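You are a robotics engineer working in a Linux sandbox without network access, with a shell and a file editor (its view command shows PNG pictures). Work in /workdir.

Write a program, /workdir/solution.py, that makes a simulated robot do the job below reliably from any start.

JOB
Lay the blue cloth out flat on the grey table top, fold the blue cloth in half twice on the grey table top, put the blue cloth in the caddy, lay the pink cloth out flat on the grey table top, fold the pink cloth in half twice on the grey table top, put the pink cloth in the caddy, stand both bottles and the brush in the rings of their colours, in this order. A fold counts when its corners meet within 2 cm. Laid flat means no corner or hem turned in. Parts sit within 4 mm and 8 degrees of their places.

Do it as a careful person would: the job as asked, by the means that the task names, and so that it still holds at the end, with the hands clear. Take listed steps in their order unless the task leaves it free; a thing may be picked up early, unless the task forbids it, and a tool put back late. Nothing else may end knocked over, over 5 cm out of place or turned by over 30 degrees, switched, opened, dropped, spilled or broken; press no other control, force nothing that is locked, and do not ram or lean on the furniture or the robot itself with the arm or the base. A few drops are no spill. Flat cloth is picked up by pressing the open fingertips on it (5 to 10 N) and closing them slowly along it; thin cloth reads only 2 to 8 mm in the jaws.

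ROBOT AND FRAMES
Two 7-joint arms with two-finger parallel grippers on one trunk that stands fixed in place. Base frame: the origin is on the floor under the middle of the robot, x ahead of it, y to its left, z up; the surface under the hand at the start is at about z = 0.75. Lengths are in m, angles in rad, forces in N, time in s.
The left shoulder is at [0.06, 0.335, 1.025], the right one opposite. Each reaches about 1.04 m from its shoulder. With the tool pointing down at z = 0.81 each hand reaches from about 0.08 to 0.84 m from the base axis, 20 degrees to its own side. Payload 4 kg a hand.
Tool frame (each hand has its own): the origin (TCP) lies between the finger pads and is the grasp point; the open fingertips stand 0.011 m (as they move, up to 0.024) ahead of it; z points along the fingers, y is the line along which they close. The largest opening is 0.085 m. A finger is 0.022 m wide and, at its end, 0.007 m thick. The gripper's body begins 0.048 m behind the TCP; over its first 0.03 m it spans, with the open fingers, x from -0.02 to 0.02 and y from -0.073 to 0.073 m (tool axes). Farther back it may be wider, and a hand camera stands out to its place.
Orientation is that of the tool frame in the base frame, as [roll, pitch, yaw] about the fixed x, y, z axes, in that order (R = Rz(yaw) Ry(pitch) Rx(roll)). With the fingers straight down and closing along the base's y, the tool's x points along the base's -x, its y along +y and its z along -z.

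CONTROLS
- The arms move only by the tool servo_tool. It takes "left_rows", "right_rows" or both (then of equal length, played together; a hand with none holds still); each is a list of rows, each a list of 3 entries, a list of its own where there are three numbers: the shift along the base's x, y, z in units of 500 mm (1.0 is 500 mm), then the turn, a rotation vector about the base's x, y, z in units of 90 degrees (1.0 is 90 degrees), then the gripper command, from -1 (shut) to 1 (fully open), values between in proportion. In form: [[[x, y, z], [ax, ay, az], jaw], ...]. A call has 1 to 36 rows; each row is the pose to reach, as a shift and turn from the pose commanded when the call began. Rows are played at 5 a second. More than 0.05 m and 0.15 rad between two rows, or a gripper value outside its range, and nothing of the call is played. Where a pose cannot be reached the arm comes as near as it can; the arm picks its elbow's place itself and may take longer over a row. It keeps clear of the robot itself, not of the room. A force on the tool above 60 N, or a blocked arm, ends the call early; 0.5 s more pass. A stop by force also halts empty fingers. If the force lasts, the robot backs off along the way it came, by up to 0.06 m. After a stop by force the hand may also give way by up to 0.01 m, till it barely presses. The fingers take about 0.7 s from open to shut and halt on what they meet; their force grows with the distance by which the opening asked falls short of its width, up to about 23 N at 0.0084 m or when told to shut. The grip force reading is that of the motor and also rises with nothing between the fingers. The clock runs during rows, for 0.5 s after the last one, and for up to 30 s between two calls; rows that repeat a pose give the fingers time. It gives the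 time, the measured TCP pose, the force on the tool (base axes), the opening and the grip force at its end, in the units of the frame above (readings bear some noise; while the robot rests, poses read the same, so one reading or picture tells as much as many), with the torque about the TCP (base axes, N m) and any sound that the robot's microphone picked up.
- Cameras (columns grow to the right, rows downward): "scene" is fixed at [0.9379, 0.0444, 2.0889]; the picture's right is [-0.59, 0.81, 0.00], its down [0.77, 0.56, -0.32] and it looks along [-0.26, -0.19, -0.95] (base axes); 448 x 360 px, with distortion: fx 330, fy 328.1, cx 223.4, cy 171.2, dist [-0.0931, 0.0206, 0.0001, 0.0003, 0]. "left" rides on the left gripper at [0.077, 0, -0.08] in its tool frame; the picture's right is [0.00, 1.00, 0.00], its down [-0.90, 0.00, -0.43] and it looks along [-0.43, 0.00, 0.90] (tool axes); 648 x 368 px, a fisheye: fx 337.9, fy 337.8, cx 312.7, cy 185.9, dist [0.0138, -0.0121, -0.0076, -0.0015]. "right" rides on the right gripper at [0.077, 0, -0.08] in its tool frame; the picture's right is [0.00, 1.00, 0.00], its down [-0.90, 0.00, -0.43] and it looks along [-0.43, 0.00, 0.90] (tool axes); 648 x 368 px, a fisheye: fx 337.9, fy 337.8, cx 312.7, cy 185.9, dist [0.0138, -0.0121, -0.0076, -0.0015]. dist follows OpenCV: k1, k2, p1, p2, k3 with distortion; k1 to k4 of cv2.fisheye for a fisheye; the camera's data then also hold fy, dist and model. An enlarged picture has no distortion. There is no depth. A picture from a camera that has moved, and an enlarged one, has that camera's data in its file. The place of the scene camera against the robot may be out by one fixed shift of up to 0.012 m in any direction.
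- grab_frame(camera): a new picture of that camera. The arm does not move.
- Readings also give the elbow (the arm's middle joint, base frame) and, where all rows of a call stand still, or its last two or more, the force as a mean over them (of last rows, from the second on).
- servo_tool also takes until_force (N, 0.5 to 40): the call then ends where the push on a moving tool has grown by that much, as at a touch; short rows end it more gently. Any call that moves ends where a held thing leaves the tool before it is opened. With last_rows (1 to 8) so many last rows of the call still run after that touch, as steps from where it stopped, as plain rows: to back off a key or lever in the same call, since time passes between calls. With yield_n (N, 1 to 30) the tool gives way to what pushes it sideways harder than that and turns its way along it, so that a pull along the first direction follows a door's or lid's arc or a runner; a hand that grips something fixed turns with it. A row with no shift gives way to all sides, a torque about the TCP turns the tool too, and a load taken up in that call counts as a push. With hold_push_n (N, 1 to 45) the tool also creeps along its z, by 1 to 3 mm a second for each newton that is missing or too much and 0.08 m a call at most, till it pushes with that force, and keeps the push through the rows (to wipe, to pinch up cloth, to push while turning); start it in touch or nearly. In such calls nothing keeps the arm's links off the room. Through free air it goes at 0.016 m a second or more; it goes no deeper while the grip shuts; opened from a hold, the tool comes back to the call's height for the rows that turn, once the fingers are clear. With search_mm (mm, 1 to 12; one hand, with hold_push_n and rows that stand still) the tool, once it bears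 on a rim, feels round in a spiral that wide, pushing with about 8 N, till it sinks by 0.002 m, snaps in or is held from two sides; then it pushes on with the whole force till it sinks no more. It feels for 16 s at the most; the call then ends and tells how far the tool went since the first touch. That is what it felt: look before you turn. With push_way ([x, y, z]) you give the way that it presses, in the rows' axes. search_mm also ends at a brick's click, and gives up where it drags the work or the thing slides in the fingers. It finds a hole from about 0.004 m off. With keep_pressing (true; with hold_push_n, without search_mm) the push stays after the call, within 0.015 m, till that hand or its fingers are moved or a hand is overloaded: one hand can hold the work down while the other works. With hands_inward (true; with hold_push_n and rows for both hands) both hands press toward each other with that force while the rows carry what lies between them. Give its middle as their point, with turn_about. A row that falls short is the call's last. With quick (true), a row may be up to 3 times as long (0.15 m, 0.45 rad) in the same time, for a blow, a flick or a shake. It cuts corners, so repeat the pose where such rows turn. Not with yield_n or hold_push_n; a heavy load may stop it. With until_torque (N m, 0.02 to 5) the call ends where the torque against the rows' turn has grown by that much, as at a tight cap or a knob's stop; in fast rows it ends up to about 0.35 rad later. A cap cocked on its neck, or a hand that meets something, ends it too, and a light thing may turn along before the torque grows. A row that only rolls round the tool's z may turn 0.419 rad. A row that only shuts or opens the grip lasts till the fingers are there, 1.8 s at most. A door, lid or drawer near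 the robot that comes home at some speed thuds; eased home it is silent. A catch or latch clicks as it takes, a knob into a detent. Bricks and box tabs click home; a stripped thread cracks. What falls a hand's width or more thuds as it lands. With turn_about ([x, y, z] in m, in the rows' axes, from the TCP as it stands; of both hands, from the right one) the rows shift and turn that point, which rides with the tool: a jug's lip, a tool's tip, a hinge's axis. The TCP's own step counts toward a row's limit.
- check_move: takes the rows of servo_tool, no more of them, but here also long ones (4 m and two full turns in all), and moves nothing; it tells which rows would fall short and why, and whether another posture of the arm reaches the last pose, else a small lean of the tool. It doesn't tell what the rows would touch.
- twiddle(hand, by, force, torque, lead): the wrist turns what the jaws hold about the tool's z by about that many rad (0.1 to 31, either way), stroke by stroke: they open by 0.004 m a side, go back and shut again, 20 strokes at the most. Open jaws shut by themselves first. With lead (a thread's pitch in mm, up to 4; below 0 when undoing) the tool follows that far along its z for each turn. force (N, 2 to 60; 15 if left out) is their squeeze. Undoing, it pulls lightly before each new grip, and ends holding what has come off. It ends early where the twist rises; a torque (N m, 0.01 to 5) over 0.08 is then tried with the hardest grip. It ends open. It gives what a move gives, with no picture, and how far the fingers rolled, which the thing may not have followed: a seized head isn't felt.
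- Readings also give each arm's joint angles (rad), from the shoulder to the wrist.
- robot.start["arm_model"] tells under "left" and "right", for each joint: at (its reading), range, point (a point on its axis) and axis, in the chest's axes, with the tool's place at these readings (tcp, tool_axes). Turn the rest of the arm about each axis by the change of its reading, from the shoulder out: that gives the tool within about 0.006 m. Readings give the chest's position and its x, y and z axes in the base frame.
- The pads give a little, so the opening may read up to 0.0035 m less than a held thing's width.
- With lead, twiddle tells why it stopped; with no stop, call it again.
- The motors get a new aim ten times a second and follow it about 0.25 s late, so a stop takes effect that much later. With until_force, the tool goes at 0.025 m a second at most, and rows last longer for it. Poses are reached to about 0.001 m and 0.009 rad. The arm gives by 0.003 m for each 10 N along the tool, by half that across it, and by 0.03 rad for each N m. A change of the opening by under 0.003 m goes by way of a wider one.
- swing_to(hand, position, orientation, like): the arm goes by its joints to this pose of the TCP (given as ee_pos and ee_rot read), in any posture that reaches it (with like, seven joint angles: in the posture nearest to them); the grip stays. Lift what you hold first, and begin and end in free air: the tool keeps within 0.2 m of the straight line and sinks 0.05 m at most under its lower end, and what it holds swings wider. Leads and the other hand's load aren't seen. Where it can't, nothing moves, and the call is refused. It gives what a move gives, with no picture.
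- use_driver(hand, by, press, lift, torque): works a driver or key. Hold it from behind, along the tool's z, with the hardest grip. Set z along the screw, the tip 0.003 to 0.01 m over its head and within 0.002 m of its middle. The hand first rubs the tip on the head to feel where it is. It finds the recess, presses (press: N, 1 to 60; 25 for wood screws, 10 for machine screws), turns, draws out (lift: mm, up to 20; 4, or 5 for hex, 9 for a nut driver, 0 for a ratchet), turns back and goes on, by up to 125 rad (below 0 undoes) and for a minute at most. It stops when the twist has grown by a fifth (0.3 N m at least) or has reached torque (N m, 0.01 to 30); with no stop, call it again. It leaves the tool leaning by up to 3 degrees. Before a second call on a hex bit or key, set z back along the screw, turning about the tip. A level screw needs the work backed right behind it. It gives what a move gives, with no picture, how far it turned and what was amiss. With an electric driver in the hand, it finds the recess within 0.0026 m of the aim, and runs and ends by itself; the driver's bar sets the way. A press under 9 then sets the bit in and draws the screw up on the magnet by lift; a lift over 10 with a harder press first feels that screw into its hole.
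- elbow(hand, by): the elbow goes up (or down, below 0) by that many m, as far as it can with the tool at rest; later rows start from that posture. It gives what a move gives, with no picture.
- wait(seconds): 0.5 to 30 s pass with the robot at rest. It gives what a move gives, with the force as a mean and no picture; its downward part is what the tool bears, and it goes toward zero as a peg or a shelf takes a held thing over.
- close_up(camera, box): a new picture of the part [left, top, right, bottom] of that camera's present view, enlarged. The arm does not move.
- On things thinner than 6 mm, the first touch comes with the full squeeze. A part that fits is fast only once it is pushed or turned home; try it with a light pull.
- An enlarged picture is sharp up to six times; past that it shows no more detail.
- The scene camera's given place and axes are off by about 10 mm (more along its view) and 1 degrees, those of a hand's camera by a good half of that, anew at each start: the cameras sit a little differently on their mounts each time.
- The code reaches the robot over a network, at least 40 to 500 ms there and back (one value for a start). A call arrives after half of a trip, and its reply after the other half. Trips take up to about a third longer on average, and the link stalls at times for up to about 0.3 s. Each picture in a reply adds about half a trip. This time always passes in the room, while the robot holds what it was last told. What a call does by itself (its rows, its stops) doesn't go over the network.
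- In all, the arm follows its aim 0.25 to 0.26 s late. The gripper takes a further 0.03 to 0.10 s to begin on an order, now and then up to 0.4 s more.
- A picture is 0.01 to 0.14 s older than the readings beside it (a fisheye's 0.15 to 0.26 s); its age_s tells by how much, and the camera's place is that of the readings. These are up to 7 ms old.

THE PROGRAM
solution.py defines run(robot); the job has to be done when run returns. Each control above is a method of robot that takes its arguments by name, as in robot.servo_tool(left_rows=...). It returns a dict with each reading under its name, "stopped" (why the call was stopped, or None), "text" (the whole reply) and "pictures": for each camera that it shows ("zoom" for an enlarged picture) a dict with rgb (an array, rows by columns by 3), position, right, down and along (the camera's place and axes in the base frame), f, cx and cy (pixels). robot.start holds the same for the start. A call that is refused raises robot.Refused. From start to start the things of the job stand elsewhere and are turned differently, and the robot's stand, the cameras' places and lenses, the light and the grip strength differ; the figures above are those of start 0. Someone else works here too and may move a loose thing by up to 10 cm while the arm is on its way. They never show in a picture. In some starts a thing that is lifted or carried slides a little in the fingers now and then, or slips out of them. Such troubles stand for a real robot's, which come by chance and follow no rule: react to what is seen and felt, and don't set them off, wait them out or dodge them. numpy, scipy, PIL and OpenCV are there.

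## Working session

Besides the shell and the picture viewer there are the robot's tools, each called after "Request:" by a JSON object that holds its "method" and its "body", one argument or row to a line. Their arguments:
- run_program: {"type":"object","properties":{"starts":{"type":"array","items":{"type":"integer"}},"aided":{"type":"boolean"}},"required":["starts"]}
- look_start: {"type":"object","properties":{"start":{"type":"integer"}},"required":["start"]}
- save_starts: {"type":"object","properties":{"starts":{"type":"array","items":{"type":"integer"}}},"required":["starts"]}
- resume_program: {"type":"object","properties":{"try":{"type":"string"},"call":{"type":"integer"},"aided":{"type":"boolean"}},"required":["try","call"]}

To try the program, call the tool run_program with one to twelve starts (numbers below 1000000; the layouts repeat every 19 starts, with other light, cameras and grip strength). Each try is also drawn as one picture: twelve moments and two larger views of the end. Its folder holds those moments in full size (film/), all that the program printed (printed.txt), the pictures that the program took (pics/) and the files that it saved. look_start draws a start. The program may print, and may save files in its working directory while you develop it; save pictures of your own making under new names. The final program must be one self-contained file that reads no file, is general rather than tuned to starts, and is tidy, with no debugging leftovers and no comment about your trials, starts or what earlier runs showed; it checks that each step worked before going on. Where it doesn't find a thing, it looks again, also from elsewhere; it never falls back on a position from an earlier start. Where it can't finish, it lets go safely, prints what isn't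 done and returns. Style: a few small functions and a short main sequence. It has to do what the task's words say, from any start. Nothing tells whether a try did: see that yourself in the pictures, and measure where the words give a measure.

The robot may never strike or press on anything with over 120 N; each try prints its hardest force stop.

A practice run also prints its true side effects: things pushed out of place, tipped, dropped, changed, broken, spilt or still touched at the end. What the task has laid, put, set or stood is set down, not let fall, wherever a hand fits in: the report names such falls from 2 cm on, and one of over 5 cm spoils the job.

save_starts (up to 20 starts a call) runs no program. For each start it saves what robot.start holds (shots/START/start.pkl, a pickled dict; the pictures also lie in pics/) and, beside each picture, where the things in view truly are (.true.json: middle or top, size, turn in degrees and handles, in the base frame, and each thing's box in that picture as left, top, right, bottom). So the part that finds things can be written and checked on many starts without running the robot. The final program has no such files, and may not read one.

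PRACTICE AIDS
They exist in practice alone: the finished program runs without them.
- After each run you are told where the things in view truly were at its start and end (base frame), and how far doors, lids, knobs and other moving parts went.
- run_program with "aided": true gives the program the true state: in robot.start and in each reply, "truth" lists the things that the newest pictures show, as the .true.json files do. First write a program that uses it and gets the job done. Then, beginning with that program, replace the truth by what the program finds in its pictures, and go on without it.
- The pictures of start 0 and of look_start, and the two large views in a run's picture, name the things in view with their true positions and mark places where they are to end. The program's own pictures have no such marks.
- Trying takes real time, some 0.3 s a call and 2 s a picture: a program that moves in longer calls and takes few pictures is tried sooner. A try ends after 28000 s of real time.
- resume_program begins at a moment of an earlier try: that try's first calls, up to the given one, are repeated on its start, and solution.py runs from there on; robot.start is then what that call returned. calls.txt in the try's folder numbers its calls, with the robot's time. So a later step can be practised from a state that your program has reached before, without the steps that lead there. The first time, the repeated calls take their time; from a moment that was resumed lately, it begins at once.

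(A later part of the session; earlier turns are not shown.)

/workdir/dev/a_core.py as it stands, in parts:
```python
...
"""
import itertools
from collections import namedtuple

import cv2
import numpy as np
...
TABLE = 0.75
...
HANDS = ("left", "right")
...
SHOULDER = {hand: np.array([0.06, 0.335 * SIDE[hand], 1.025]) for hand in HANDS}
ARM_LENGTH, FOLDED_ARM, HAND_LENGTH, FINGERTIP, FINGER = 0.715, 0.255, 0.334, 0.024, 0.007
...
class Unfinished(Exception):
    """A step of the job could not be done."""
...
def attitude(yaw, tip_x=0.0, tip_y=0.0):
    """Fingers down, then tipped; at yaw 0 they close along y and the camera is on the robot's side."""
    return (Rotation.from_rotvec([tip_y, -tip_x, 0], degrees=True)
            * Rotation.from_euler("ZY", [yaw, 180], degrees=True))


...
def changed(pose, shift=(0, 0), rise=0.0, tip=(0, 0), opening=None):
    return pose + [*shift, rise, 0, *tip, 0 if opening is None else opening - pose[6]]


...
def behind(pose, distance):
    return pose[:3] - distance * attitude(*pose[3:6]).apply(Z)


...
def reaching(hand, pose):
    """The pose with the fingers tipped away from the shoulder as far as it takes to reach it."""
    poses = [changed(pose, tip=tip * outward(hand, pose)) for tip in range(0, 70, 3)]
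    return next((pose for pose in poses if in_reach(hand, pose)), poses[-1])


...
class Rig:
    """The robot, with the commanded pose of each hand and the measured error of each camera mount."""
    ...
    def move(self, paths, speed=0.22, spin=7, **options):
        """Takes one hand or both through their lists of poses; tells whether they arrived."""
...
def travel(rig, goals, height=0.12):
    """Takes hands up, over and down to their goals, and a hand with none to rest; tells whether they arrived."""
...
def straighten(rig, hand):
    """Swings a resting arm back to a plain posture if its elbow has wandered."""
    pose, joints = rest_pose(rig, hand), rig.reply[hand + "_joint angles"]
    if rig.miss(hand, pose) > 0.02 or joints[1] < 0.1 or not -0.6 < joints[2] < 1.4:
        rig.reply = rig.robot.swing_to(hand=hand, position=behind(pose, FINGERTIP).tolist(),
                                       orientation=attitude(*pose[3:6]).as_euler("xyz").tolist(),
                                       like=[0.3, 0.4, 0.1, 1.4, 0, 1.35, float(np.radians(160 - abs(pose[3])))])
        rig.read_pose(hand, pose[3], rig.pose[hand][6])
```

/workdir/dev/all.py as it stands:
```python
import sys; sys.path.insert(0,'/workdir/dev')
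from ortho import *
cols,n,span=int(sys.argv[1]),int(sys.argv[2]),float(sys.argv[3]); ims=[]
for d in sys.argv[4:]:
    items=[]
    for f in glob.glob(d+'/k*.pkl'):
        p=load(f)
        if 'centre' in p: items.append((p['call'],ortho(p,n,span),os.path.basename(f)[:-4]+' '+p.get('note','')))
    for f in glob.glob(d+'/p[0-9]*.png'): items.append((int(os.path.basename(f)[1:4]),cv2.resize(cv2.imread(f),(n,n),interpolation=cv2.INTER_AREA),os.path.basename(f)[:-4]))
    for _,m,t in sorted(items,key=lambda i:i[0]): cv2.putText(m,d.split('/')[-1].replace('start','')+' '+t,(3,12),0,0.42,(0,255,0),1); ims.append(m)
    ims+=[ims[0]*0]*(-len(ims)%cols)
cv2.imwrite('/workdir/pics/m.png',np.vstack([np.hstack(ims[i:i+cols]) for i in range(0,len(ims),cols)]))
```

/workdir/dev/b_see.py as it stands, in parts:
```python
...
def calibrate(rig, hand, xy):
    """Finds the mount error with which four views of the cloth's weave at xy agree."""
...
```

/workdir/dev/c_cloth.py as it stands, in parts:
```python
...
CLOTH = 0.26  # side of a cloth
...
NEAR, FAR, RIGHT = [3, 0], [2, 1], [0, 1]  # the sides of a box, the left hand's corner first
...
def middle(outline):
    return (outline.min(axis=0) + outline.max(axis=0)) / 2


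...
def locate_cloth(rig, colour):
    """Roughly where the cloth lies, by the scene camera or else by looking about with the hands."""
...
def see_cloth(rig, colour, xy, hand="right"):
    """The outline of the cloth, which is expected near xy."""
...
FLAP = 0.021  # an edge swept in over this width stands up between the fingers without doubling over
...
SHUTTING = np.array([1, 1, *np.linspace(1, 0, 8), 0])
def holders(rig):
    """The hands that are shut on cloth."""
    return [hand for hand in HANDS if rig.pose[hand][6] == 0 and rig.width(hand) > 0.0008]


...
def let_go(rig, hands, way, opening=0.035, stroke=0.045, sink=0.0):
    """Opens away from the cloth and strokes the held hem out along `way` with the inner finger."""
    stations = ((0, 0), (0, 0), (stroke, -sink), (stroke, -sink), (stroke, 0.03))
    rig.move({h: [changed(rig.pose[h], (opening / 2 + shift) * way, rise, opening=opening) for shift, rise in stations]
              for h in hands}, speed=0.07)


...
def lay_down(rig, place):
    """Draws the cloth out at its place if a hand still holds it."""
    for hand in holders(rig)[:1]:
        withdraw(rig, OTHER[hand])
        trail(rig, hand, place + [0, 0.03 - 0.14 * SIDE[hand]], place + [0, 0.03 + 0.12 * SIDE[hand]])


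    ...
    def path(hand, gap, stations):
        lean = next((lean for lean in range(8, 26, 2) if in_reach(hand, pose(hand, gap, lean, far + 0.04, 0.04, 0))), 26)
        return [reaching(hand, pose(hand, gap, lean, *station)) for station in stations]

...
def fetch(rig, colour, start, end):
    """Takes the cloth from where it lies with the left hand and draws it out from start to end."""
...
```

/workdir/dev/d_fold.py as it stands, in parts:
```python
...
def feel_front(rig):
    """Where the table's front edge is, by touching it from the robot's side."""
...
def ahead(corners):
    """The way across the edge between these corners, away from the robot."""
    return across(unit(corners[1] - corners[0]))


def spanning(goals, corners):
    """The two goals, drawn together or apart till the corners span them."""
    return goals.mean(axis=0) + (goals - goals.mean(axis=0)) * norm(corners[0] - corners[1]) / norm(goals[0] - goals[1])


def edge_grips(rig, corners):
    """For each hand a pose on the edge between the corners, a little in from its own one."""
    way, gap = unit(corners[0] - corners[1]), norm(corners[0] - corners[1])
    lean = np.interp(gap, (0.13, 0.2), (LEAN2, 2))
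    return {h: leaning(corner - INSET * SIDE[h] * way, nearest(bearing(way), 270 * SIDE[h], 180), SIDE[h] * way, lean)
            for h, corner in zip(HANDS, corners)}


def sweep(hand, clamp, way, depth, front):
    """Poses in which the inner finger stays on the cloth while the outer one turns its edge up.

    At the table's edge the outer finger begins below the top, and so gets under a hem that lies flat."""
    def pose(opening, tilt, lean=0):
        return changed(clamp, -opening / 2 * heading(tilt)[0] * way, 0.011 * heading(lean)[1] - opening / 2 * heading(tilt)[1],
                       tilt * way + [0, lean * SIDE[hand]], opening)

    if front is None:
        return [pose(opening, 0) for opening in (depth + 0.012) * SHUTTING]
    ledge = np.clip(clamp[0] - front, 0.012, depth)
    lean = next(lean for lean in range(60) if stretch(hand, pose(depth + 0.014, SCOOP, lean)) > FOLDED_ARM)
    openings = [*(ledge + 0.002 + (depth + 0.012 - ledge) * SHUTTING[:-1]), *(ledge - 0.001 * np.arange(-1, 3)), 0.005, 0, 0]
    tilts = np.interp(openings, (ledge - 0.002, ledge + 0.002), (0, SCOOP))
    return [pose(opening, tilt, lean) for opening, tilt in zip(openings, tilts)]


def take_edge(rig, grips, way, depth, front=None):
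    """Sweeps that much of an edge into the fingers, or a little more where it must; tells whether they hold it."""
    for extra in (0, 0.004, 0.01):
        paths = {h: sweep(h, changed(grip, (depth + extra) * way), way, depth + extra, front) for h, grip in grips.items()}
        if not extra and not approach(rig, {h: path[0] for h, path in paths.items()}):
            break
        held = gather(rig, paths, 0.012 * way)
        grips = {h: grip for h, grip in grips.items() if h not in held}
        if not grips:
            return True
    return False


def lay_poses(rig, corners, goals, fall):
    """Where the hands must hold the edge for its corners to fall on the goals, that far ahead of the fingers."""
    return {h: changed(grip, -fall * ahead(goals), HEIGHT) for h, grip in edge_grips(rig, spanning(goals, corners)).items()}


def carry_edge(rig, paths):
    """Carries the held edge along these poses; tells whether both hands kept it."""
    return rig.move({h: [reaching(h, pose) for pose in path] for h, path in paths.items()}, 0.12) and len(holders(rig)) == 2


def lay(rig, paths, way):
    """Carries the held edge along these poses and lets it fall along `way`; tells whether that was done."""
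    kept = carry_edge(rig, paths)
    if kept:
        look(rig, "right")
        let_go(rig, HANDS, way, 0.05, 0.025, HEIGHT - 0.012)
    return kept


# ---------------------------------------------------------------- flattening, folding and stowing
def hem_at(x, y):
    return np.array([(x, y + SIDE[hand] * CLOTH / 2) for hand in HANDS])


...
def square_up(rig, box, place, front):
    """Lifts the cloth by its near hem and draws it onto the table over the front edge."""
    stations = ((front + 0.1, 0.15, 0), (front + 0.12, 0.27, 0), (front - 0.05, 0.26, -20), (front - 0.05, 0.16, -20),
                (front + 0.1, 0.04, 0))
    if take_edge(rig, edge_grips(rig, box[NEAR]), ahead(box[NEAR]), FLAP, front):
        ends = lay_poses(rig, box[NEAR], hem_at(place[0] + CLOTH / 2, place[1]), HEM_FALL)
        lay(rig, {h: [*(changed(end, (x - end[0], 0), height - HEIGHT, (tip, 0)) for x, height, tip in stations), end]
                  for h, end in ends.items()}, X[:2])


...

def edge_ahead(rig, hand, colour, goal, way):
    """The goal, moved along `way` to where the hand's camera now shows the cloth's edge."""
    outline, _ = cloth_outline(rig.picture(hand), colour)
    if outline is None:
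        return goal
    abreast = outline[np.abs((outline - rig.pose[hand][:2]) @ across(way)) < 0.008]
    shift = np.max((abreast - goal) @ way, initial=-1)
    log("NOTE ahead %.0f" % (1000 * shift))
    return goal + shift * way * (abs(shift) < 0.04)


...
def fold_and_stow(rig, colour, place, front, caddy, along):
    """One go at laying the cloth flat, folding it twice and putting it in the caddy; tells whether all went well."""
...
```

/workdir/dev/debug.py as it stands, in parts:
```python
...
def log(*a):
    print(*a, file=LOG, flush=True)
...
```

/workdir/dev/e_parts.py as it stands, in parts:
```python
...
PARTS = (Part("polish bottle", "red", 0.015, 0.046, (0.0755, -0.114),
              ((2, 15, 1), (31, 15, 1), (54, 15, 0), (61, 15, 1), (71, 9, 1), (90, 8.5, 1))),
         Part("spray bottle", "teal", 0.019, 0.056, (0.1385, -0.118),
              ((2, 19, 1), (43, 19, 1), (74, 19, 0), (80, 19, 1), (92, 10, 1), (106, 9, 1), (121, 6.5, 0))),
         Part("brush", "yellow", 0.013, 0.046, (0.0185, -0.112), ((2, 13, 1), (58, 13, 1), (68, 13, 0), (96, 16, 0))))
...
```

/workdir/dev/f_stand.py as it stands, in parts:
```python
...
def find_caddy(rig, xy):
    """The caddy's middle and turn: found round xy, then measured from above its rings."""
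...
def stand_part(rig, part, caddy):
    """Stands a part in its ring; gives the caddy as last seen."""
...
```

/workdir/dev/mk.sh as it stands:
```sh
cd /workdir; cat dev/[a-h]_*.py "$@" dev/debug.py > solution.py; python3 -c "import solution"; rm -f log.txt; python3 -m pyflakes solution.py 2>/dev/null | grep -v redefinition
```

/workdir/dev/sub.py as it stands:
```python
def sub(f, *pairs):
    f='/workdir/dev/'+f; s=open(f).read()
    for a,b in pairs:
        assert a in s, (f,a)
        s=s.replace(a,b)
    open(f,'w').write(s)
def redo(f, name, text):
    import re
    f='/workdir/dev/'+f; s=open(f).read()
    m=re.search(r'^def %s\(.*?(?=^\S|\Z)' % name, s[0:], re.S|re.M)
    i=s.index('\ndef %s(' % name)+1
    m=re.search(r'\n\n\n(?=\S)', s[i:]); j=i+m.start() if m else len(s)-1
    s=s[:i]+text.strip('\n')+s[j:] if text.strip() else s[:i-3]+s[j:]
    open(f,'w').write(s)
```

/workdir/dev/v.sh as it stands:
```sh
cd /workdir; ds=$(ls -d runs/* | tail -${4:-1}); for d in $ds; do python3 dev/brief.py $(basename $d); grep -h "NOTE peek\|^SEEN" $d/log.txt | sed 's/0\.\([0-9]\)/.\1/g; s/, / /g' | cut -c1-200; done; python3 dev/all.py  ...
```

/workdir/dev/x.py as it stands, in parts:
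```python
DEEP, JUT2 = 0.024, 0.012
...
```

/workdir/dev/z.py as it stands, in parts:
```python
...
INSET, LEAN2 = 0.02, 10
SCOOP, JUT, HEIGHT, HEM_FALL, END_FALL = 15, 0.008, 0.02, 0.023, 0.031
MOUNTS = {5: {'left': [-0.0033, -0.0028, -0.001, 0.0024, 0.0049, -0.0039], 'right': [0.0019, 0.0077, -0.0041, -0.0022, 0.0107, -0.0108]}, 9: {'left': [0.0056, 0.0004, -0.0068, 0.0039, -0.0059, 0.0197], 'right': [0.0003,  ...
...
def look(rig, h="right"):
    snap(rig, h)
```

```bash
cd /workdir; sh dev/v.sh 4 300 0.22
```

```text
064_start6 
  blue t=310 #7:27{F2 8/7} w2.8 1#19:26{F2 6/6}
SEEN k000 #7 t=310 blue cover .27 [[136 131 135 135] [1 7 3 2] 5] [[.519 -.037 .752] [.52 -.039 .751] [.519 -.037 .754] [.524 -.033 .754]] .27 .766
NOTE peek #11 [[[.532 -.036 .752] [.533 -.038 .751] [.533 -.036 .754] [.538 -.032 .753]]] [.429 .029 .768]
NOTE peek #14 [[[.768 -.19 .756] [.768 -.19 .755] [.767 -.19 .757] [.763 -.187 .758]]] [.704 -.309 .763]
SEEN k001 #19 t=336 blue cover .26 [[134 134 131 135] [2 1 4 1] 2] [[.768 -.19 .756] [.768 -.189 .755] [.768 -.19 .757] [.763 -.187 .758]] .26 .768
```

View /workdir/pics/m.png

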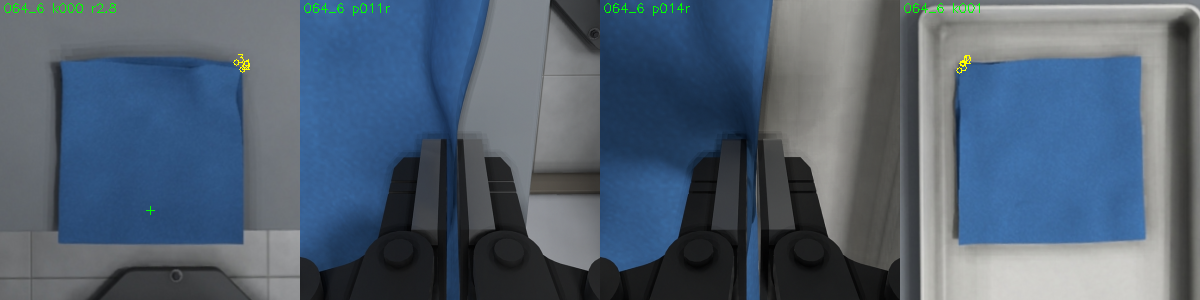

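```bash
cd /workdir; python3 - <<'E'
import sys; sys.path.insert(0,'dev')
from sub import *
for n in ('edge_ahead','carry_edge'): redo('d_fold.py',n,'')
redo('d_fold.py','lay','''
def lay(rig, paths, way):
    """Carries the held edge along these poses and lets it fall along `way`; tells whether both hands kept it."""
    kept = rig.move({h: [reaching(h, pose) for pose in path] for h, path in paths.items()}, 0.12) and len(holders(rig)) == 2
    if kept:
        look(rig, "right")
        let_go(rig, HANDS, way, 0.05, 0.025, HEIGHT - 0.012)
    return kept
''')
redo('d_fold.py','fold','''
def fold(rig, box, front):
    """Lays the near side, which juts over the table's edge, on the far one; tells whether the hands kept it."""
    if not take_edge(rig, edge_grips(box[NEAR]), ahead(box[NEAR]), FLAP, front):
        return False
    ends, arc = lay_poses(box[NEAR], box[FAR]), ((0.2, 0.035), (0.5, 0.05), (0.8, 0.03), (1, 0))
    return lay(rig, {h: [changed(rig.pose[h] + share * (ends[h] - rig.pose[h]), rise=rise) for share, rise in arc]
                     for h in HANDS}, ahead(box[FAR]))
''')
redo('d_fold.py','lay_poses','''
def lay_poses(corners, goals):
    """Where the hands must hold the edge for its corners to fall on the goals."""
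    return {h: changed(grip, -FALL * ahead(goals), HEIGHT) for h, grip in edge_grips(spanning(goals, corners)).items()}
''')
sub('d_fold.py',("edge_grips(rig, ","edge_grips("),("lay_poses(rig, box[NEAR], hem_at(place[0] + CLOTH / 2, place[1]), HEM_FALL)","lay_poses(box[NEAR], place + CLOTH / 2 * np.array([(1, 1), (1, -1)]))"),
("    if front is None:\n        return [pose(opening, 0) for opening in (depth + 0.012) * SHUTTING]\n",""),("front=None","front"))
redo('d_fold.py','hem_at','')
sub('z.py',("HEM_FALL, END_FALL = 15, 0.008, 0.02, 0.023, 0.031","FALL, DEEP, JUT2 = 15, 0.009, 0.02, 0.022, 0.024, 0.012"))
sub('a_core.py',("import itertools\nfrom collections import namedtuple\n","import itertools\nfrom collections import namedtuple\nfrom contextlib import suppress\n"),
('''        rig.reply = rig.robot.swing_to(hand=hand, position=behind(pose, FINGERTIP).tolist(),
                                       orientation=attitude(*pose[3:6]).as_euler("xyz").tolist(),
                                       like=[0.3, 0.4, 0.1, 1.4, 0, 1.35, float(np.radians(160 - abs(pose[3])))])''',
'''        with suppress(rig.robot.Refused):
            rig.reply = rig.robot.swing_to(hand=hand, position=behind(pose, FINGERTIP).tolist(),
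                                           orientation=attitude(*pose[3:6]).as_euler("xyz").tolist(),
                                           like=[0.3, 0.4, 0.1, 1.4, 0, 1.35, float(np.radians(160 - abs(pose[3])))])'''))
E
cat > dev/m_main.py <<'E'


# ---------------------------------------------------------------- the job

def put_away(rig, colour, place, front, caddy, along):
    """Fetches a cloth, folds it and puts it in the caddy, beginning again where that goes wrong."""
    global COLOUR
    COLOUR = colour
    for _ in range(GOES):
        fetch(rig, colour, place - [0, 0.13], place + [0, 0.13])
        for _ in range(2):
            if not rig.mount:
                calibrate(rig, "right", middle(see_cloth(rig, colour, place)))
        if fold_and_stow(rig, colour, place, front, caddy, along):
            return
        log("NOTE AGAIN")
        lay_down(rig, place)
    raise Unfinished(f"the {colour} cloth is not folded in the caddy")


def let_go_safely(rig):
    """Lowers what a hand still holds till it rests, and lets it go."""
    for hand in holders(rig):
        rig.move({hand: [changed(rig.pose[hand], rise=TABLE + 0.01 - rig.pose[hand][2])]}, until_force=3)
        rig.move({hand: [changed(rig.pose[hand], opening=0.06)] * 3})


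def run(robot):
    rig, to_do = Rig(robot), ["blue cloth", "pink cloth", *(part.name for part in PARTS)]
    try:
        caddy = find_caddy(rig, SHOULDER["right"][:2] + [0.55, 0])
        rig.between = max(-0.03, caddy[1] + 0.29)
        front = feel_front(rig)
        place = np.array([max(0.5, front + 0.16), rig.between])
        log("BEGIN", caddy.tolist(), place.tolist(), front)
        if locate_cloth(rig, "pink")[1] < place[1] + 0.3:
            fetch(rig, "pink", caddy[:2] + [0.25, 0.69], caddy[:2] + [0.06, 0.69])
        for colour, along in (("blue", 0.082), ("pink", -0.082)):
            put_away(rig, colour, place, front, caddy, along)
            to_do.pop(0)
        for part in PARTS:
            caddy = stand_part(rig, part, caddy)
            to_do.pop(0)
    except (Unfinished, robot.Refused) as trouble:
        print(f"Stopped: {trouble}. Not done: {', '.join(to_do)}.")
        log("NOTE STOPPED", trouble)
        let_go_safely(rig)
    travel(rig, {})
E
echo "GOES = 2" >> dev/z.py; sh dev/mk.sh dev/z.py dev/m_main.py
```

```text
(no output)
```

Request:
{"method": "run_program", "body": {
  "starts": [0,1,2,3,4,5,6,8,9,11,14,16],
  "aided": true
}}

```text
start 0: the program ran to its end; ended at 269 s after 112 calls; force stops 0; side effects: none; picture: runs/065_start0/film.png
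truly, at the start (base frame, m): blue cloth middle [0.459, 0.261, 0.766], its own corners [[0.471, 0.272, 0.751], [0.48, 0.179, 0.751], [0.438, 0.265, 0.786], [0.472, 0.394, 0.752]], 31% lying open; grey table top top [0.75, -0.1, 0.75], turned 90.0 degrees; caddy top [0.572, -0.365, 0.754], turned -90.0 degrees; pink cloth middle [0.72, 0.175, 0.767], its own corners [[0.639, 0.203, 0.751], [0.68, 0.13, 0.751], [0.837, 0.171, 0.752], [0.807, 0.206, 0.754]], 22% lying open; spray bottle middle [0.379, -0.553, 0.81], turned 123.0 degrees; polish bottle middle [0.619, -0.582, 0.795], turned -88.0 degrees; dusting brush middle [0.44, -0.643, 0.798], turned -67.0 degrees; panel caddy middle [0.572, -0.388, 0.77], turned -90.0 degrees
truly, at the end (base frame, m): blue cloth middle [0.475, -0.029, 0.751], its own corners [[0.609, 0.104, 0.751], [0.611, -0.157, 0.756], [0.348, -0.159, 0.758], [0.349, 0.1, 0.764]], 98% lying open; grey table top top [0.75, -0.1, 0.75], turned 90.0 degrees; caddy top [0.572, -0.365, 0.754], turned -90.0 degrees; pink cloth middle [0.68, 0.273, 0.758], its own corners [[0.769, 0.303, 0.751], [0.769, 0.234, 0.751], [0.632, 0.376, 0.751], [0.648, 0.378, 0.751]], 28% lying open; spray bottle middle [0.379, -0.553, 0.81], turned 123.0 degrees; polish bottle middle [0.619, -0.582, 0.795], turned -88.0 degrees; dusting brush middle [0.44, -0.643, 0.798], turned -67.0 degrees; panel caddy middle [0.572, -0.388, 0.77], turned -90.0 degrees

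start 1: the program ran to its end; ended at 232 s after 101 calls; force stops 0; side effects: none; picture: runs/065_start1/film.png
truly, at the start (base frame, m): blue cloth middle [0.435, 0.304, 0.766], its own corners [[0.438, 0.297, 0.751], [0.404, 0.204, 0.751], [0.419, 0.311, 0.787], [0.508, 0.367, 0.751]], 28% lying open; grey table top top [0.7, -0.05, 0.75], turned 90.0 degrees; caddy top [0.522, -0.315, 0.754], turned -90.0 degrees; pink cloth middle [0.669, 0.222, 0.769], its own corners [[0.591, 0.275, 0.751], [0.611, 0.179, 0.751], [0.791, 0.217, 0.751], [0.75, 0.266, 0.763]], 22% lying open; spray bottle middle [0.401, -0.499, 0.81], turned -179.0 degrees; polish bottle middle [0.642, -0.571, 0.795], turned -23.0 degrees; dusting brush middle [0.482, -0.511, 0.798], turned -154.0 degrees; panel caddy middle [0.522, -0.338, 0.77], turned -90.0 degrees
truly, at the end (base frame, m): blue cloth middle [0.426, -0.031, 0.751], its own corners [[0.542, -0.165, 0.764], [0.562, 0.098, 0.751], [0.295, 0.106, 0.748], [0.299, -0.152, 0.757]], 98% lying open; grey table top top [0.7, -0.05, 0.75], turned 90.0 degrees; caddy top [0.522, -0.315, 0.754], turned -90.0 degrees; pink cloth middle [0.632, 0.341, 0.764], its own corners [[0.725, 0.363, 0.751], [0.741, 0.303, 0.751], [0.556, 0.432, 0.755], [0.543, 0.381, 0.751]], 25% lying open; spray bottle middle [0.401, -0.499, 0.81], turned -179.0 degrees; polish bottle middle [0.642, -0.571, 0.795], turned -23.0 degrees; dusting brush middle [0.482, -0.511, 0.798], turned -154.0 degrees; panel caddy middle [0.522, -0.338, 0.77], turned -90.0 degrees

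start 2: the program ran to its end; ended at 292 s after 128 calls; force stops 0; side effects: none; picture: runs/065_start2/film.png
truly, at the start (base frame, m): blue cloth middle [0.361, 0.48, 0.768], its own corners [[0.378, 0.494, 0.751], [0.392, 0.423, 0.761], [0.373, 0.483, 0.801], [0.404, 0.559, 0.751]], 27% lying open; grey table top top [0.65, 0.1, 0.75], turned 90.0 degrees; caddy top [0.472, -0.165, 0.754], turned -90.0 degrees; pink cloth middle [0.599, 0.326, 0.767], its own corners [[0.555, 0.405, 0.751], [0.559, 0.308, 0.751], [0.698, 0.228, 0.751], [0.672, 0.368, 0.757]], 28% lying open; spray bottle middle [0.287, -0.34, 0.81], turned -95.0 degrees; polish bottle middle [0.52, -0.365, 0.795], turned 34.0 degrees; dusting brush middle [0.481, -0.429, 0.798], turned 127.0 degrees; panel caddy middle [0.472, -0.188, 0.77], turned -90.0 degrees
truly, at the end (base frame, m): blue cloth middle [0.375, 0.129, 0.751], its own corners [[0.243, -0.006, 0.752], [0.511, 0.0, 0.751], [0.5, 0.257, 0.756], [0.243, 0.258, 0.75]], 98% lying open; grey table top top [0.65, 0.1, 0.75], turned 90.0 degrees; caddy top [0.472, -0.165, 0.754], turned -90.0 degrees; pink cloth middle [0.609, 0.546, 0.763], its own corners [[0.612, 0.507, 0.751], [0.661, 0.619, 0.751], [0.505, 0.523, 0.773], [0.571, 0.628, 0.751]], 31% lying open; spray bottle middle [0.287, -0.34, 0.81], turned -95.0 degrees; polish bottle middle [0.52, -0.365, 0.795], turned 34.0 degrees; dusting brush middle [0.481, -0.429, 0.798], turned 127.0 degrees; panel caddy middle [0.472, -0.188, 0.77], turned -90.0 degrees

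start 3: the program ran to its end; ended at 410 s after 172 calls; force stops 0; side effects: none; picture: runs/065_start3/film.png
truly, at the start (base frame, m): blue cloth middle [0.482, 0.331, 0.771], its own corners [[0.494, 0.346, 0.751], [0.488, 0.262, 0.751], [0.444, 0.346, 0.797], [0.564, 0.426, 0.751]], 27% lying open; grey table top top [0.75, 0.05, 0.75], turned 90.0 degrees; caddy top [0.572, -0.215, 0.754], turned -90.0 degrees; pink cloth middle [0.713, 0.381, 0.763], its own corners [[0.659, 0.441, 0.751], [0.67, 0.365, 0.751], [0.8, 0.276, 0.751], [0.736, 0.299, 0.771]], 24% lying open; spray bottle middle [0.405, -0.441, 0.81], turned -8.0 degrees; polish bottle middle [0.62, -0.502, 0.795], turned 30.0 degrees; dusting brush middle [0.481, -0.425, 0.798], turned 63.0 degrees; panel caddy middle [0.572, -0.238, 0.77], turned -90.0 degrees
truly, at the end (base frame, m): blue cloth middle [0.527, 0.092, 0.752], its own corners [[0.415, 0.232, 0.765], [0.394, -0.022, 0.751], [0.647, -0.049, 0.759], [0.622, 0.192, 0.75]], 93% lying open; grey table top top [0.75, 0.05, 0.75], turned 90.0 degrees; caddy top [0.572, -0.215, 0.754], turned -90.0 degrees; pink cloth middle [0.692, 0.477, 0.763], its own corners [[0.677, 0.469, 0.751], [0.607, 0.448, 0.751], [0.639, 0.422, 0.751], [0.838, 0.503, 0.754]], 42% lying open; spray bottle middle [0.405, -0.441, 0.81], turned -8.0 degrees; polish bottle middle [0.62, -0.502, 0.795], turned 30.0 degrees; dusting brush middle [0.481, -0.425, 0.798], turned 63.0 degrees; panel caddy middle [0.572, -0.238, 0.77], turned -90.0 degrees
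Stopped: the blue cloth does not lie flat. Not done: blue cloth, pink cloth, polish bottle, spray bottle, brush.

start 4: the program ran to its end; ended at 405 s after 159 calls; force stops 0; side effects: none; picture: runs/065_start4/film.png
truly, at the start (base frame, m): blue cloth middle [0.381, 0.326, 0.77], its own corners [[0.36, 0.314, 0.751], [0.368, 0.228, 0.776], [0.49, 0.365, 0.751], [0.383, 0.41, 0.751]], 30% lying open; grey table top top [0.7, -0.05, 0.75], turned 90.0 degrees; caddy top [0.522, -0.315, 0.754], turned -90.0 degrees; pink cloth middle [0.638, 0.262, 0.768], its own corners [[0.572, 0.316, 0.751], [0.592, 0.23, 0.751], [0.755, 0.203, 0.751], [0.731, 0.292, 0.765]], 25% lying open; spray bottle middle [0.426, -0.55, 0.81], turned -2.0 degrees; polish bottle middle [0.511, -0.525, 0.795], turned -135.0 degrees; dusting brush middle [0.631, -0.524, 0.798], turned -136.0 degrees; panel caddy middle [0.522, -0.338, 0.77], turned -90.0 degrees
truly, at the end (base frame, m): blue cloth middle [0.513, -0.008, 0.753], its own corners [[0.399, 0.137, 0.758], [0.61, 0.082, 0.769], [0.622, -0.152, 0.764], [0.397, -0.115, 0.758]], 89% lying open; grey table top top [0.7, -0.05, 0.75], turned 90.0 degrees; caddy top [0.527, -0.337, 0.754], turned -95.0 degrees; pink cloth middle [0.68, 0.382, 0.763], its own corners [[0.74, 0.416, 0.751], [0.754, 0.406, 0.751], [0.623, 0.361, 0.751], [0.577, 0.427, 0.751]], 27% lying open; spray bottle middle [0.426, -0.55, 0.81], turned -2.0 degrees; polish bottle middle [0.511, -0.525, 0.795], turned -135.0 degrees; dusting brush middle [0.631, -0.524, 0.798], turned -136.0 degrees; panel caddy middle [0.525, -0.36, 0.77], turned -95.0 degrees
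Stopped: the blue cloth does not lie flat. Not done: blue cloth, pink cloth, polish bottle, spray bottle, brush.

start 5: the program ran to its end; ended at 228 s after 103 calls; force stops 0; side effects: none; picture: runs/065_start5/film.png
truly, at the start (base frame, m): blue cloth middle [0.425, 0.339, 0.772], its own corners [[0.422, 0.344, 0.751], [0.38, 0.241, 0.751], [0.364, 0.308, 0.775], [0.488, 0.398, 0.751]], 26% lying open; grey table top top [0.7, 0.05, 0.75], turned 90.0 degrees; caddy top [0.522, -0.215, 0.754], turned -90.0 degrees; pink cloth middle [0.648, 0.31, 0.765], its own corners [[0.597, 0.372, 0.751], [0.613, 0.289, 0.751], [0.729, 0.2, 0.751], [0.736, 0.335, 0.757]], 29% lying open; spray bottle middle [0.369, -0.431, 0.81], turned 168.0 degrees; polish bottle middle [0.559, -0.424, 0.795], turned 92.0 degrees; dusting brush middle [0.443, -0.436, 0.798], turned -8.0 degrees; panel caddy middle [0.522, -0.238, 0.77], turned -90.0 degrees
truly, at the end (base frame, m): blue cloth middle [0.422, 0.083, 0.751], its own corners [[0.292, 0.219, 0.747], [0.55, 0.209, 0.755], [0.553, -0.052, 0.757], [0.29, -0.046, 0.745]], 97% lying open; grey table top top [0.7, 0.05, 0.75], turned 90.0 degrees; caddy top [0.522, -0.215, 0.754], turned -90.0 degrees; pink cloth middle [0.649, 0.512, 0.764], its own corners [[0.515, 0.504, 0.751], [0.654, 0.55, 0.75], [0.735, 0.458, 0.756], [0.736, 0.519, 0.759]], 29% lying open; spray bottle middle [0.369, -0.431, 0.81], turned 168.0 degrees; polish bottle middle [0.559, -0.424, 0.795], turned 92.0 degrees; dusting brush middle [0.443, -0.436, 0.798], turned -8.0 degrees; panel caddy middle [0.522, -0.238, 0.77], turned -90.0 degrees

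start 6: the program ran to its end; ended at 401 s after 166 calls; force stops 0; side effects: none; picture: runs/065_start6/film.png
truly, at the start (base frame, m): blue cloth middle [0.502, 0.325, 0.768], its own corners [[0.487, 0.328, 0.75], [0.522, 0.232, 0.751], [0.475, 0.324, 0.786], [0.547, 0.396, 0.751]], 26% lying open; grey table top top [0.8, 0.0, 0.75], turned 90.0 degrees; caddy top [0.622, -0.265, 0.754], turned -90.0 degrees; pink cloth middle [0.726, 0.273, 0.767], its own corners [[0.648, 0.304, 0.751], [0.676, 0.23, 0.751], [0.846, 0.251, 0.751], [0.802, 0.329, 0.754]], 27% lying open; spray bottle middle [0.45, -0.465, 0.81], turned -89.0 degrees; polish bottle middle [0.63, -0.496, 0.795], turned 54.0 degrees; dusting brush middle [0.521, -0.492, 0.798], turned -50.0 degrees; panel caddy middle [0.622, -0.288, 0.77], turned -90.0 degrees
truly, at the end (base frame, m): blue cloth middle [0.514, 0.033, 0.75], its own corners [[0.393, 0.17, 0.738], [0.649, 0.162, 0.753], [0.645, -0.1, 0.751], [0.382, -0.092, 0.752]], 96% lying open; grey table top top [0.8, 0.0, 0.75], turned 90.0 degrees; caddy top [0.622, -0.265, 0.754], turned -90.0 degrees; pink cloth middle [0.733, 0.414, 0.762], its own corners [[0.822, 0.453, 0.751], [0.76, 0.369, 0.751], [0.669, 0.494, 0.751], [0.743, 0.474, 0.751]], 31% lying open; spray bottle middle [0.45, -0.465, 0.81], turned -89.0 degrees; polish bottle middle [0.63, -0.496, 0.795], turned 54.0 degrees; dusting brush middle [0.521, -0.492, 0.798], turned -50.0 degrees; panel caddy middle [0.622, -0.288, 0.77], turned -90.0 degrees

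start 8: the program ran to its end; ended at 403 s after 164 calls; force stops 0; side effects: none; picture: runs/065_start8/film.png
truly, at the start (base frame, m): blue cloth middle [0.363, 0.306, 0.767], its own corners [[0.393, 0.299, 0.751], [0.368, 0.232, 0.751], [0.343, 0.324, 0.782], [0.433, 0.421, 0.751]], 29% lying open; grey table top top [0.7, 0.0, 0.75], turned 90.0 degrees; caddy top [0.522, -0.265, 0.754], turned -90.0 degrees; pink cloth middle [0.664, 0.291, 0.766], its own corners [[0.612, 0.369, 0.751], [0.613, 0.274, 0.751], [0.762, 0.219, 0.751], [0.749, 0.304, 0.755]], 25% lying open; spray bottle middle [0.482, -0.472, 0.81], turned -4.0 degrees; polish bottle middle [0.414, -0.526, 0.795], turned -159.0 degrees; dusting brush middle [0.355, -0.466, 0.798], turned -165.0 degrees; panel caddy middle [0.522, -0.288, 0.77], turned -90.0 degrees
truly, at the end (base frame, m): blue cloth middle [0.508, 0.031, 0.751], its own corners [[0.628, 0.157, 0.751], [0.611, -0.106, 0.751], [0.37, -0.097, 0.751], [0.402, 0.152, 0.767]], 95% lying open; grey table top top [0.7, 0.0, 0.75], turned 90.0 degrees; caddy top [0.522, -0.265, 0.754], turned -90.0 degrees; pink cloth middle [0.616, 0.402, 0.762], its own corners [[0.517, 0.419, 0.778], [0.592, 0.456, 0.751], [0.733, 0.377, 0.752], [0.634, 0.412, 0.75]], 26% lying open; spray bottle middle [0.482, -0.472, 0.81], turned -4.0 degrees; polish bottle middle [0.414, -0.526, 0.795], turned -159.0 degrees; dusting brush middle [0.355, -0.466, 0.798], turned -165.0 degrees; panel caddy middle [0.522, -0.288, 0.77], turned -90.0 degrees
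Stopped: the blue cloth does not lie flat. Not done: blue cloth, pink cloth, polish bottle, spray bottle, brush.

start 9: the program ran to its end; ended at 398 s after 136 calls; force stops 0; side effects: none; picture: runs/065_start9/film.png
truly, at the start (base frame, m): blue cloth middle [0.477, 0.29, 0.768], its own corners [[0.486, 0.304, 0.751], [0.509, 0.229, 0.756], [0.486, 0.31, 0.782], [0.515, 0.418, 0.751]], 31% lying open; grey table top top [0.75, -0.05, 0.75], turned 90.0 degrees; caddy top [0.572, -0.315, 0.754], turned -90.0 degrees; pink cloth middle [0.727, 0.277, 0.767], its own corners [[0.65, 0.295, 0.751], [0.702, 0.241, 0.751], [0.854, 0.24, 0.751], [0.782, 0.353, 0.754]], 30% lying open; spray bottle middle [0.512, -0.562, 0.81], turned 56.0 degrees; polish bottle middle [0.412, -0.576, 0.795], turned -147.0 degrees; dusting brush middle [0.664, -0.53, 0.798], turned -167.0 degrees
truly, at the end (base frame, m): blue cloth middle [0.515, -0.057, 0.752], its own corners [[0.415, -0.175, 0.77], [0.639, -0.146, 0.76], [0.625, 0.09, 0.762], [0.382, 0.042, 0.763]], 90% lying open; grey table top top [0.75, -0.05, 0.75], turned 90.0 degrees; caddy top [0.572, -0.315, 0.754], turned -90.0 degrees; pink cloth middle [0.727, 0.277, 0.767], its own corners [[0.65, 0.295, 0.751], [0.702, 0.241, 0.751], [0.854, 0.24, 0.751], [0.782, 0.353, 0.754]], 30% lying open; spray bottle middle [0.512, -0.562, 0.81], turned 56.0 degrees; polish bottle middle [0.412, -0.576, 0.795], turned -147.0 degrees; dusting brush middle [0.664, -0.53, 0.798], turned -167.0 degrees; panel caddy middle [0.572, -0.338, 0.77], turned -90.0 degrees
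Stopped: the blue cloth does not lie flat. Not done: blue cloth, pink cloth, polish bottle, spray bottle, brush.

start 11: the program ran to its end; ended at 411 s after 155 calls; force stops 0; side effects: none; picture: runs/065_start11/film.png
truly, at the start (base frame, m): blue cloth middle [0.436, 0.144, 0.766], its own corners [[0.45, 0.117, 0.751], [0.409, 0.06, 0.751], [0.415, 0.149, 0.78], [0.508, 0.253, 0.751]], 31% lying open; grey table top top [0.7, -0.1, 0.75], turned 90.0 degrees; caddy top [0.522, -0.365, 0.754], turned -90.0 degrees; pink cloth middle [0.685, 0.169, 0.765], its own corners [[0.606, 0.187, 0.751], [0.673, 0.145, 0.751], [0.807, 0.158, 0.751], [0.749, 0.232, 0.756]], 26% lying open; spray bottle middle [0.375, -0.606, 0.81], turned 175.0 degrees; polish bottle middle [0.55, -0.559, 0.795], turned 77.0 degrees; dusting brush middle [0.482, -0.604, 0.798], turned -145.0 degrees
truly, at the end (base frame, m): blue cloth middle [0.537, -0.005, 0.752], its own corners [[0.643, -0.157, 0.762], [0.402, -0.105, 0.764], [0.428, 0.148, 0.756], [0.664, 0.086, 0.757]], 95% lying open; grey table top top [0.7, -0.1, 0.75], turned 90.0 degrees; caddy top [0.522, -0.365, 0.754], turned -90.0 degrees; pink cloth middle [0.66, 0.306, 0.76], its own corners [[0.75, 0.336, 0.751], [0.693, 0.292, 0.751], [0.586, 0.389, 0.751], [0.63, 0.357, 0.751]], 36% lying open; spray bottle middle [0.375, -0.606, 0.81], turned 175.0 degrees; polish bottle middle [0.55, -0.559, 0.795], turned 77.0 degrees; dusting brush middle [0.482, -0.604, 0.798], turned -145.0 degrees; panel caddy middle [0.522, -0.388, 0.77], turned -90.0 degrees
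Stopped: the blue cloth does not lie flat. Not done: blue cloth, pink cloth, polish bottle, spray bottle, brush.

start 14: the program ran to its end; ended at 409 s after 170 calls; force stops 0; side effects: none; picture: runs/065_start14/film.png
truly, at the start (base frame, m): blue cloth middle [0.448, 0.39, 0.767], its own corners [[0.469, 0.42, 0.75], [0.461, 0.337, 0.761], [0.494, 0.379, 0.771], [0.503, 0.508, 0.751]], 30% lying open; grey table top top [0.75, 0.05, 0.75], turned 90.0 degrees; caddy top [0.572, -0.215, 0.754], turned -90.0 degrees; pink cloth middle [0.718, 0.288, 0.767], its own corners [[0.655, 0.356, 0.751], [0.69, 0.27, 0.751], [0.825, 0.217, 0.751], [0.811, 0.322, 0.754]], 24% lying open; spray bottle middle [0.409, -0.465, 0.81], turned 55.0 degrees; polish bottle middle [0.475, -0.488, 0.795], turned -49.0 degrees; dusting brush middle [0.533, -0.412, 0.798], turned 164.0 degrees; panel caddy middle [0.572, -0.238, 0.77], turned -90.0 degrees
truly, at the end (base frame, m): blue cloth middle [0.5, 0.078, 0.751], its own corners [[0.368, 0.208, 0.751], [0.634, 0.207, 0.751], [0.635, -0.054, 0.755], [0.387, -0.033, 0.761]], 98% lying open; grey table top top [0.75, 0.05, 0.75], turned 90.0 degrees; caddy top [0.572, -0.215, 0.754], turned -90.0 degrees; pink cloth middle [0.72, 0.489, 0.765], its own corners [[0.739, 0.53, 0.755], [0.65, 0.443, 0.751], [0.732, 0.39, 0.751], [0.758, 0.493, 0.752]], 25% lying open; spray bottle middle [0.409, -0.465, 0.81], turned 55.0 degrees; polish bottle middle [0.475, -0.488, 0.795], turned -49.0 degrees; dusting brush middle [0.533, -0.412, 0.798], turned 164.0 degrees; panel caddy middle [0.572, -0.238, 0.77], turned -90.0 degrees
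Stopped: the blue cloth does not lie flat. Not done: blue cloth, pink cloth, polish bottle, spray bottle, brush.

start 16: the program ran to its end; ended at 359 s after 148 calls; force stops 0; side effects: none; picture: runs/065_start16/film.png
truly, at the start (base frame, m): blue cloth middle [0.509, 0.434, 0.771], its own corners [[0.515, 0.445, 0.751], [0.514, 0.364, 0.754], [0.488, 0.458, 0.79], [0.587, 0.515, 0.751]], 27% lying open; grey table top top [0.8, 0.1, 0.75], turned 90.0 degrees; caddy top [0.622, -0.165, 0.754], turned -90.0 degrees; pink cloth middle [0.743, 0.467, 0.765], its own corners [[0.669, 0.495, 0.751], [0.732, 0.446, 0.751], [0.868, 0.435, 0.751], [0.806, 0.519, 0.753]], 26% lying open; spray bottle middle [0.497, -0.365, 0.81], turned -149.0 degrees; polish bottle middle [0.756, -0.383, 0.795], turned 154.0 degrees; dusting brush middle [0.596, -0.387, 0.798], turned 62.0 degrees; panel caddy middle [0.622, -0.188, 0.77], turned -90.0 degrees
truly, at the end (base frame, m): blue cloth middle [0.521, 0.106, 0.752], its own corners [[0.393, -0.028, 0.74], [0.399, 0.231, 0.75], [0.655, 0.227, 0.751], [0.638, 0.005, 0.757]], 91% lying open; grey table top top [0.8, 0.1, 0.75], turned 90.0 degrees; caddy top [0.622, -0.165, 0.754], turned -90.0 degrees; pink cloth middle [0.743, 0.467, 0.765], its own corners [[0.669, 0.495, 0.751], [0.732, 0.446, 0.751], [0.868, 0.435, 0.751], [0.806, 0.519, 0.753]], 26% lying open; spray bottle middle [0.497, -0.365, 0.81], turned -149.0 degrees; polish bottle middle [0.756, -0.383, 0.795], turned 154.0 degrees; dusting brush middle [0.596, -0.387, 0.798], turned 62.0 degrees; panel caddy middle [0.622, -0.188, 0.77], turned -90.0 degrees
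Stopped: the blue cloth does not lie flat. Not done: blue cloth, pink cloth, polish bottle, spray bottle, brush.
```

```bash
cd /workdir; python3 dev/brief.py
```

```text
065_start0 (front 0.3510) Sr 
  pink t=38 4#17:24 w3.2 
  blue t=68 6#29:32 w8.4 7#39:44 12#54:43 w1.9,2.2 13#65:83 w1.5,8.4 14#76:83 w2.4,8.6 15#87:100{98 z12} 16#94:100{97 z12} (square) w1.5,1.7 17#105:100{98 z15} 18#112:100{98 z14} (CRASH TypeError: fold() takes 3 positional arguments but 4 were given)
065_start1 (front 0.3006) Sr 
  pink t=33 4#17:25 w2.9 
  blue t=61 6#29:30 w1.8 7#39:40 12#54:39 w1.6,8.8 13#65:100{98 z10} w1.8,1.9 14#76:100{96 z14} 15#83:100{97 z14} (square) w1.5,2.0 16#94:100{99 z15} 17#101:100{98 z15} (CRASH TypeError: fold() takes 3 positional arguments but 4 were given)
065_start11 (front 0.3011) Sr 
  pink t=34 4#17:27 w7.2 
  blue t=62 7#32:30 w2.5 8#42:53 13#57:52 w1.8,2.5 14#68:75 w2.3,1.9 15#79:93{89 z21} w2.2,2.2 16#90:98{95 z15} w1.8,1.8 17#101:98{95 z14} w2.5,2.2 18#112:97{94 z15} w2.1,2.5 19#123:94{92 z17} w1.9,8.3 20#134:93{91 z16} w2.1,2.2 21#145:98{94 z16} w1.9,1.4 (STOPPED the blue cloth does not lie flat) Sr
065_start14 (front 0.3509) 
  pink t=32 4#16:27 w1.9 Sl 
  blue t=68 6#29:33 w1.8 7#39:35 12#54:35 w1.6,2.8 14#68:49 w1.4,1.9 15#80:52 w9.4,2.1 16#91:97{95 z11} 17#98:98{96 z13} (square) w1.5,1.6 18#109:100{98 z9} w1.8,1.8 19#120:96{94 z14} w0.1,2.8 20#131:37 w1.7,1.8 21#142:84 w2.3,2.3 22#153:97{94 z16} 23#160:97{95 z16} (square) w2.0,1.3 (STOPPED the blue cloth does not lie flat) Sr
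065_start16 !#7 travel r m32  !#8 feel_front r m307  (front 0.2205) !#10 feel_front r m41  
  blue t=22 4#16:29 w2.2 Sl 5#27:35 10#42:37 w2.1,2.1 11#53:52 w2.6,1.7 12#64:88 w1.6,0.1 13#75:39 w2.0,1.9 15#89:46 w1.9,2.3 16#100:48 w2.5,0.1 18#114:29 w2.4,2.4 20#128:39 w1.9,2.2 21#139:82 w1.5,2.4 (STOPPED the blue cloth does not lie flat)
065_start2 (front 0.2508) 
  pink t=27 4#16:31 w1.5 
  blue t=52 6#28:29 w2.4 7#38:44 12#53:43 w8.1,8.7 14#67:57 w1.7,1.6 15#78:100{98 z11} 16#85:100{98 z10} 17#92:100{98 z10} (square) w2.6,2.0 18#103:100{98 z18} 19#110:100{0 z17} (square) w1.4,1.8 20#121:100{98 z12} 21#128:100{98 z12} (CRASH TypeError: fold() takes 3 positional arguments but 4 were given)
065_start3 (front 0.3457) 
  pink t=33 4#16:27 w0.7 5#23:28 w2.6 
  blue t=74 7#35:28 w1.9 8#45:47 13#60:47 18#75:44 w2.0,2.1 19#86:51 w1.5,2.6 20#97:54 w2.0,3.1 21#108:84 w2.0,2.4 22#119:94{91 z24} w1.9,2.4 23#130:93{91 z18} w1.5,1.7 24#141:100{96 z14} w2.1,2.4 25#152:98{95 z16} w1.9,1.9 26#163:97{93 z15} w2.5,1.9 (STOPPED the blue cloth does not lie flat)
065_start4 (front 0.3008) Sr 
  pink t=33 4#17:28 w1.8 
  blue t=59 6#29:32 w2.1 7#39:32 12#54:34 w1.9,2.5 13#65:69 w1.9,0.0 14#76:44 w1.8,2.5 15#87:86 w1.8,2.0 16#98:94{91 z19} w1.7,8.1 17#109:99{94 z15} 18#116:99{95 z15} (square) w1.7,1.3 19#127:99{96 z14} w1.6,2.1 20#138:100{97 z14} w1.5,2.5 21#149:97{94 z14} w1.8,2.1 (STOPPED the blue cloth does not lie flat) Sr
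065_start5 (front 0.3010) 
  pink t=31 4#16:31 w1.6 
  blue t=63 7#31:27 w2.2 8#41:40 13#56:41 w2.0,2.1 14#67:90 w2.3,2.3 15#78:97{94 z14} 16#85:98{96 z14} (square) w1.3,1.7 17#96:100{99 z7} 18#103:99{97 z7} (CRASH TypeError: fold() takes 3 positional arguments but 4 were given)
065_start6 (front 0.4010) Sr 
  pink t=37 4#17:26 w2.6 
  blue t=61 6#29:26 w2.1 7#39:40 12#54:37 w2.8,2.9 13#65:55 w8.9,3.1 14#76:78 w2.1,9.7 15#87:93{89 z24} 16#94:100{97 z17} (square) w1.5,1.7 17#105:100{98 z11} w2.1,2.3 18#116:93{89 z17} w2.0,1.8 19#127:100{95 z14} 20#134:100{97 z14} (square) w1.6,1.8 21#145:100{0 z9} 22#152:100{97 z9} 23#159:100{98 z5} 24#166:99{96 z5} (CRASH TypeError: fold() takes 3 positional arguments but 4 were given)
065_start8 (front 0.3008) 
  pink t=30 4#16:26 w2.9 
  blue t=58 6#28:30 w2.0 7#38:55 12#53:54 w2.3,1.9 13#64:67 w2.1,2.0 14#75:97{95 z18} 15#82:99{95 z17} (square) w1.7,1.5 16#93:100{98 z15} w2.1,2.0 17#104:96{93 z15} w2.0,2.1 18#115:91{9 z15} w2.1,7.5 19#126:90 w2.1,2.2 20#137:99{96 z17} 21#144:99{96 z15} (square) w1.7,1.5 22#155:100{98 z17} w2.0,2.0 (STOPPED the blue cloth does not lie flat)
065_start9 (front 0.3509) 
  blue t=37 4#16:31 w2.1 5#26:49 10#41:49 w8.3,3.2 11#52:72 w1.9,2.5 12#63:85 w1.9,2.3 13#74:85 w2.1,2.5 14#85:85 w1.9,2.7 15#96:85 w2.1,4.2 16#107:85 w2.6,2.3 17#118:96{93 z14} w1.8,1.7 18#129:98{94 z21} w0.0,1.9 (STOPPED the blue cloth does not lie flat)
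```

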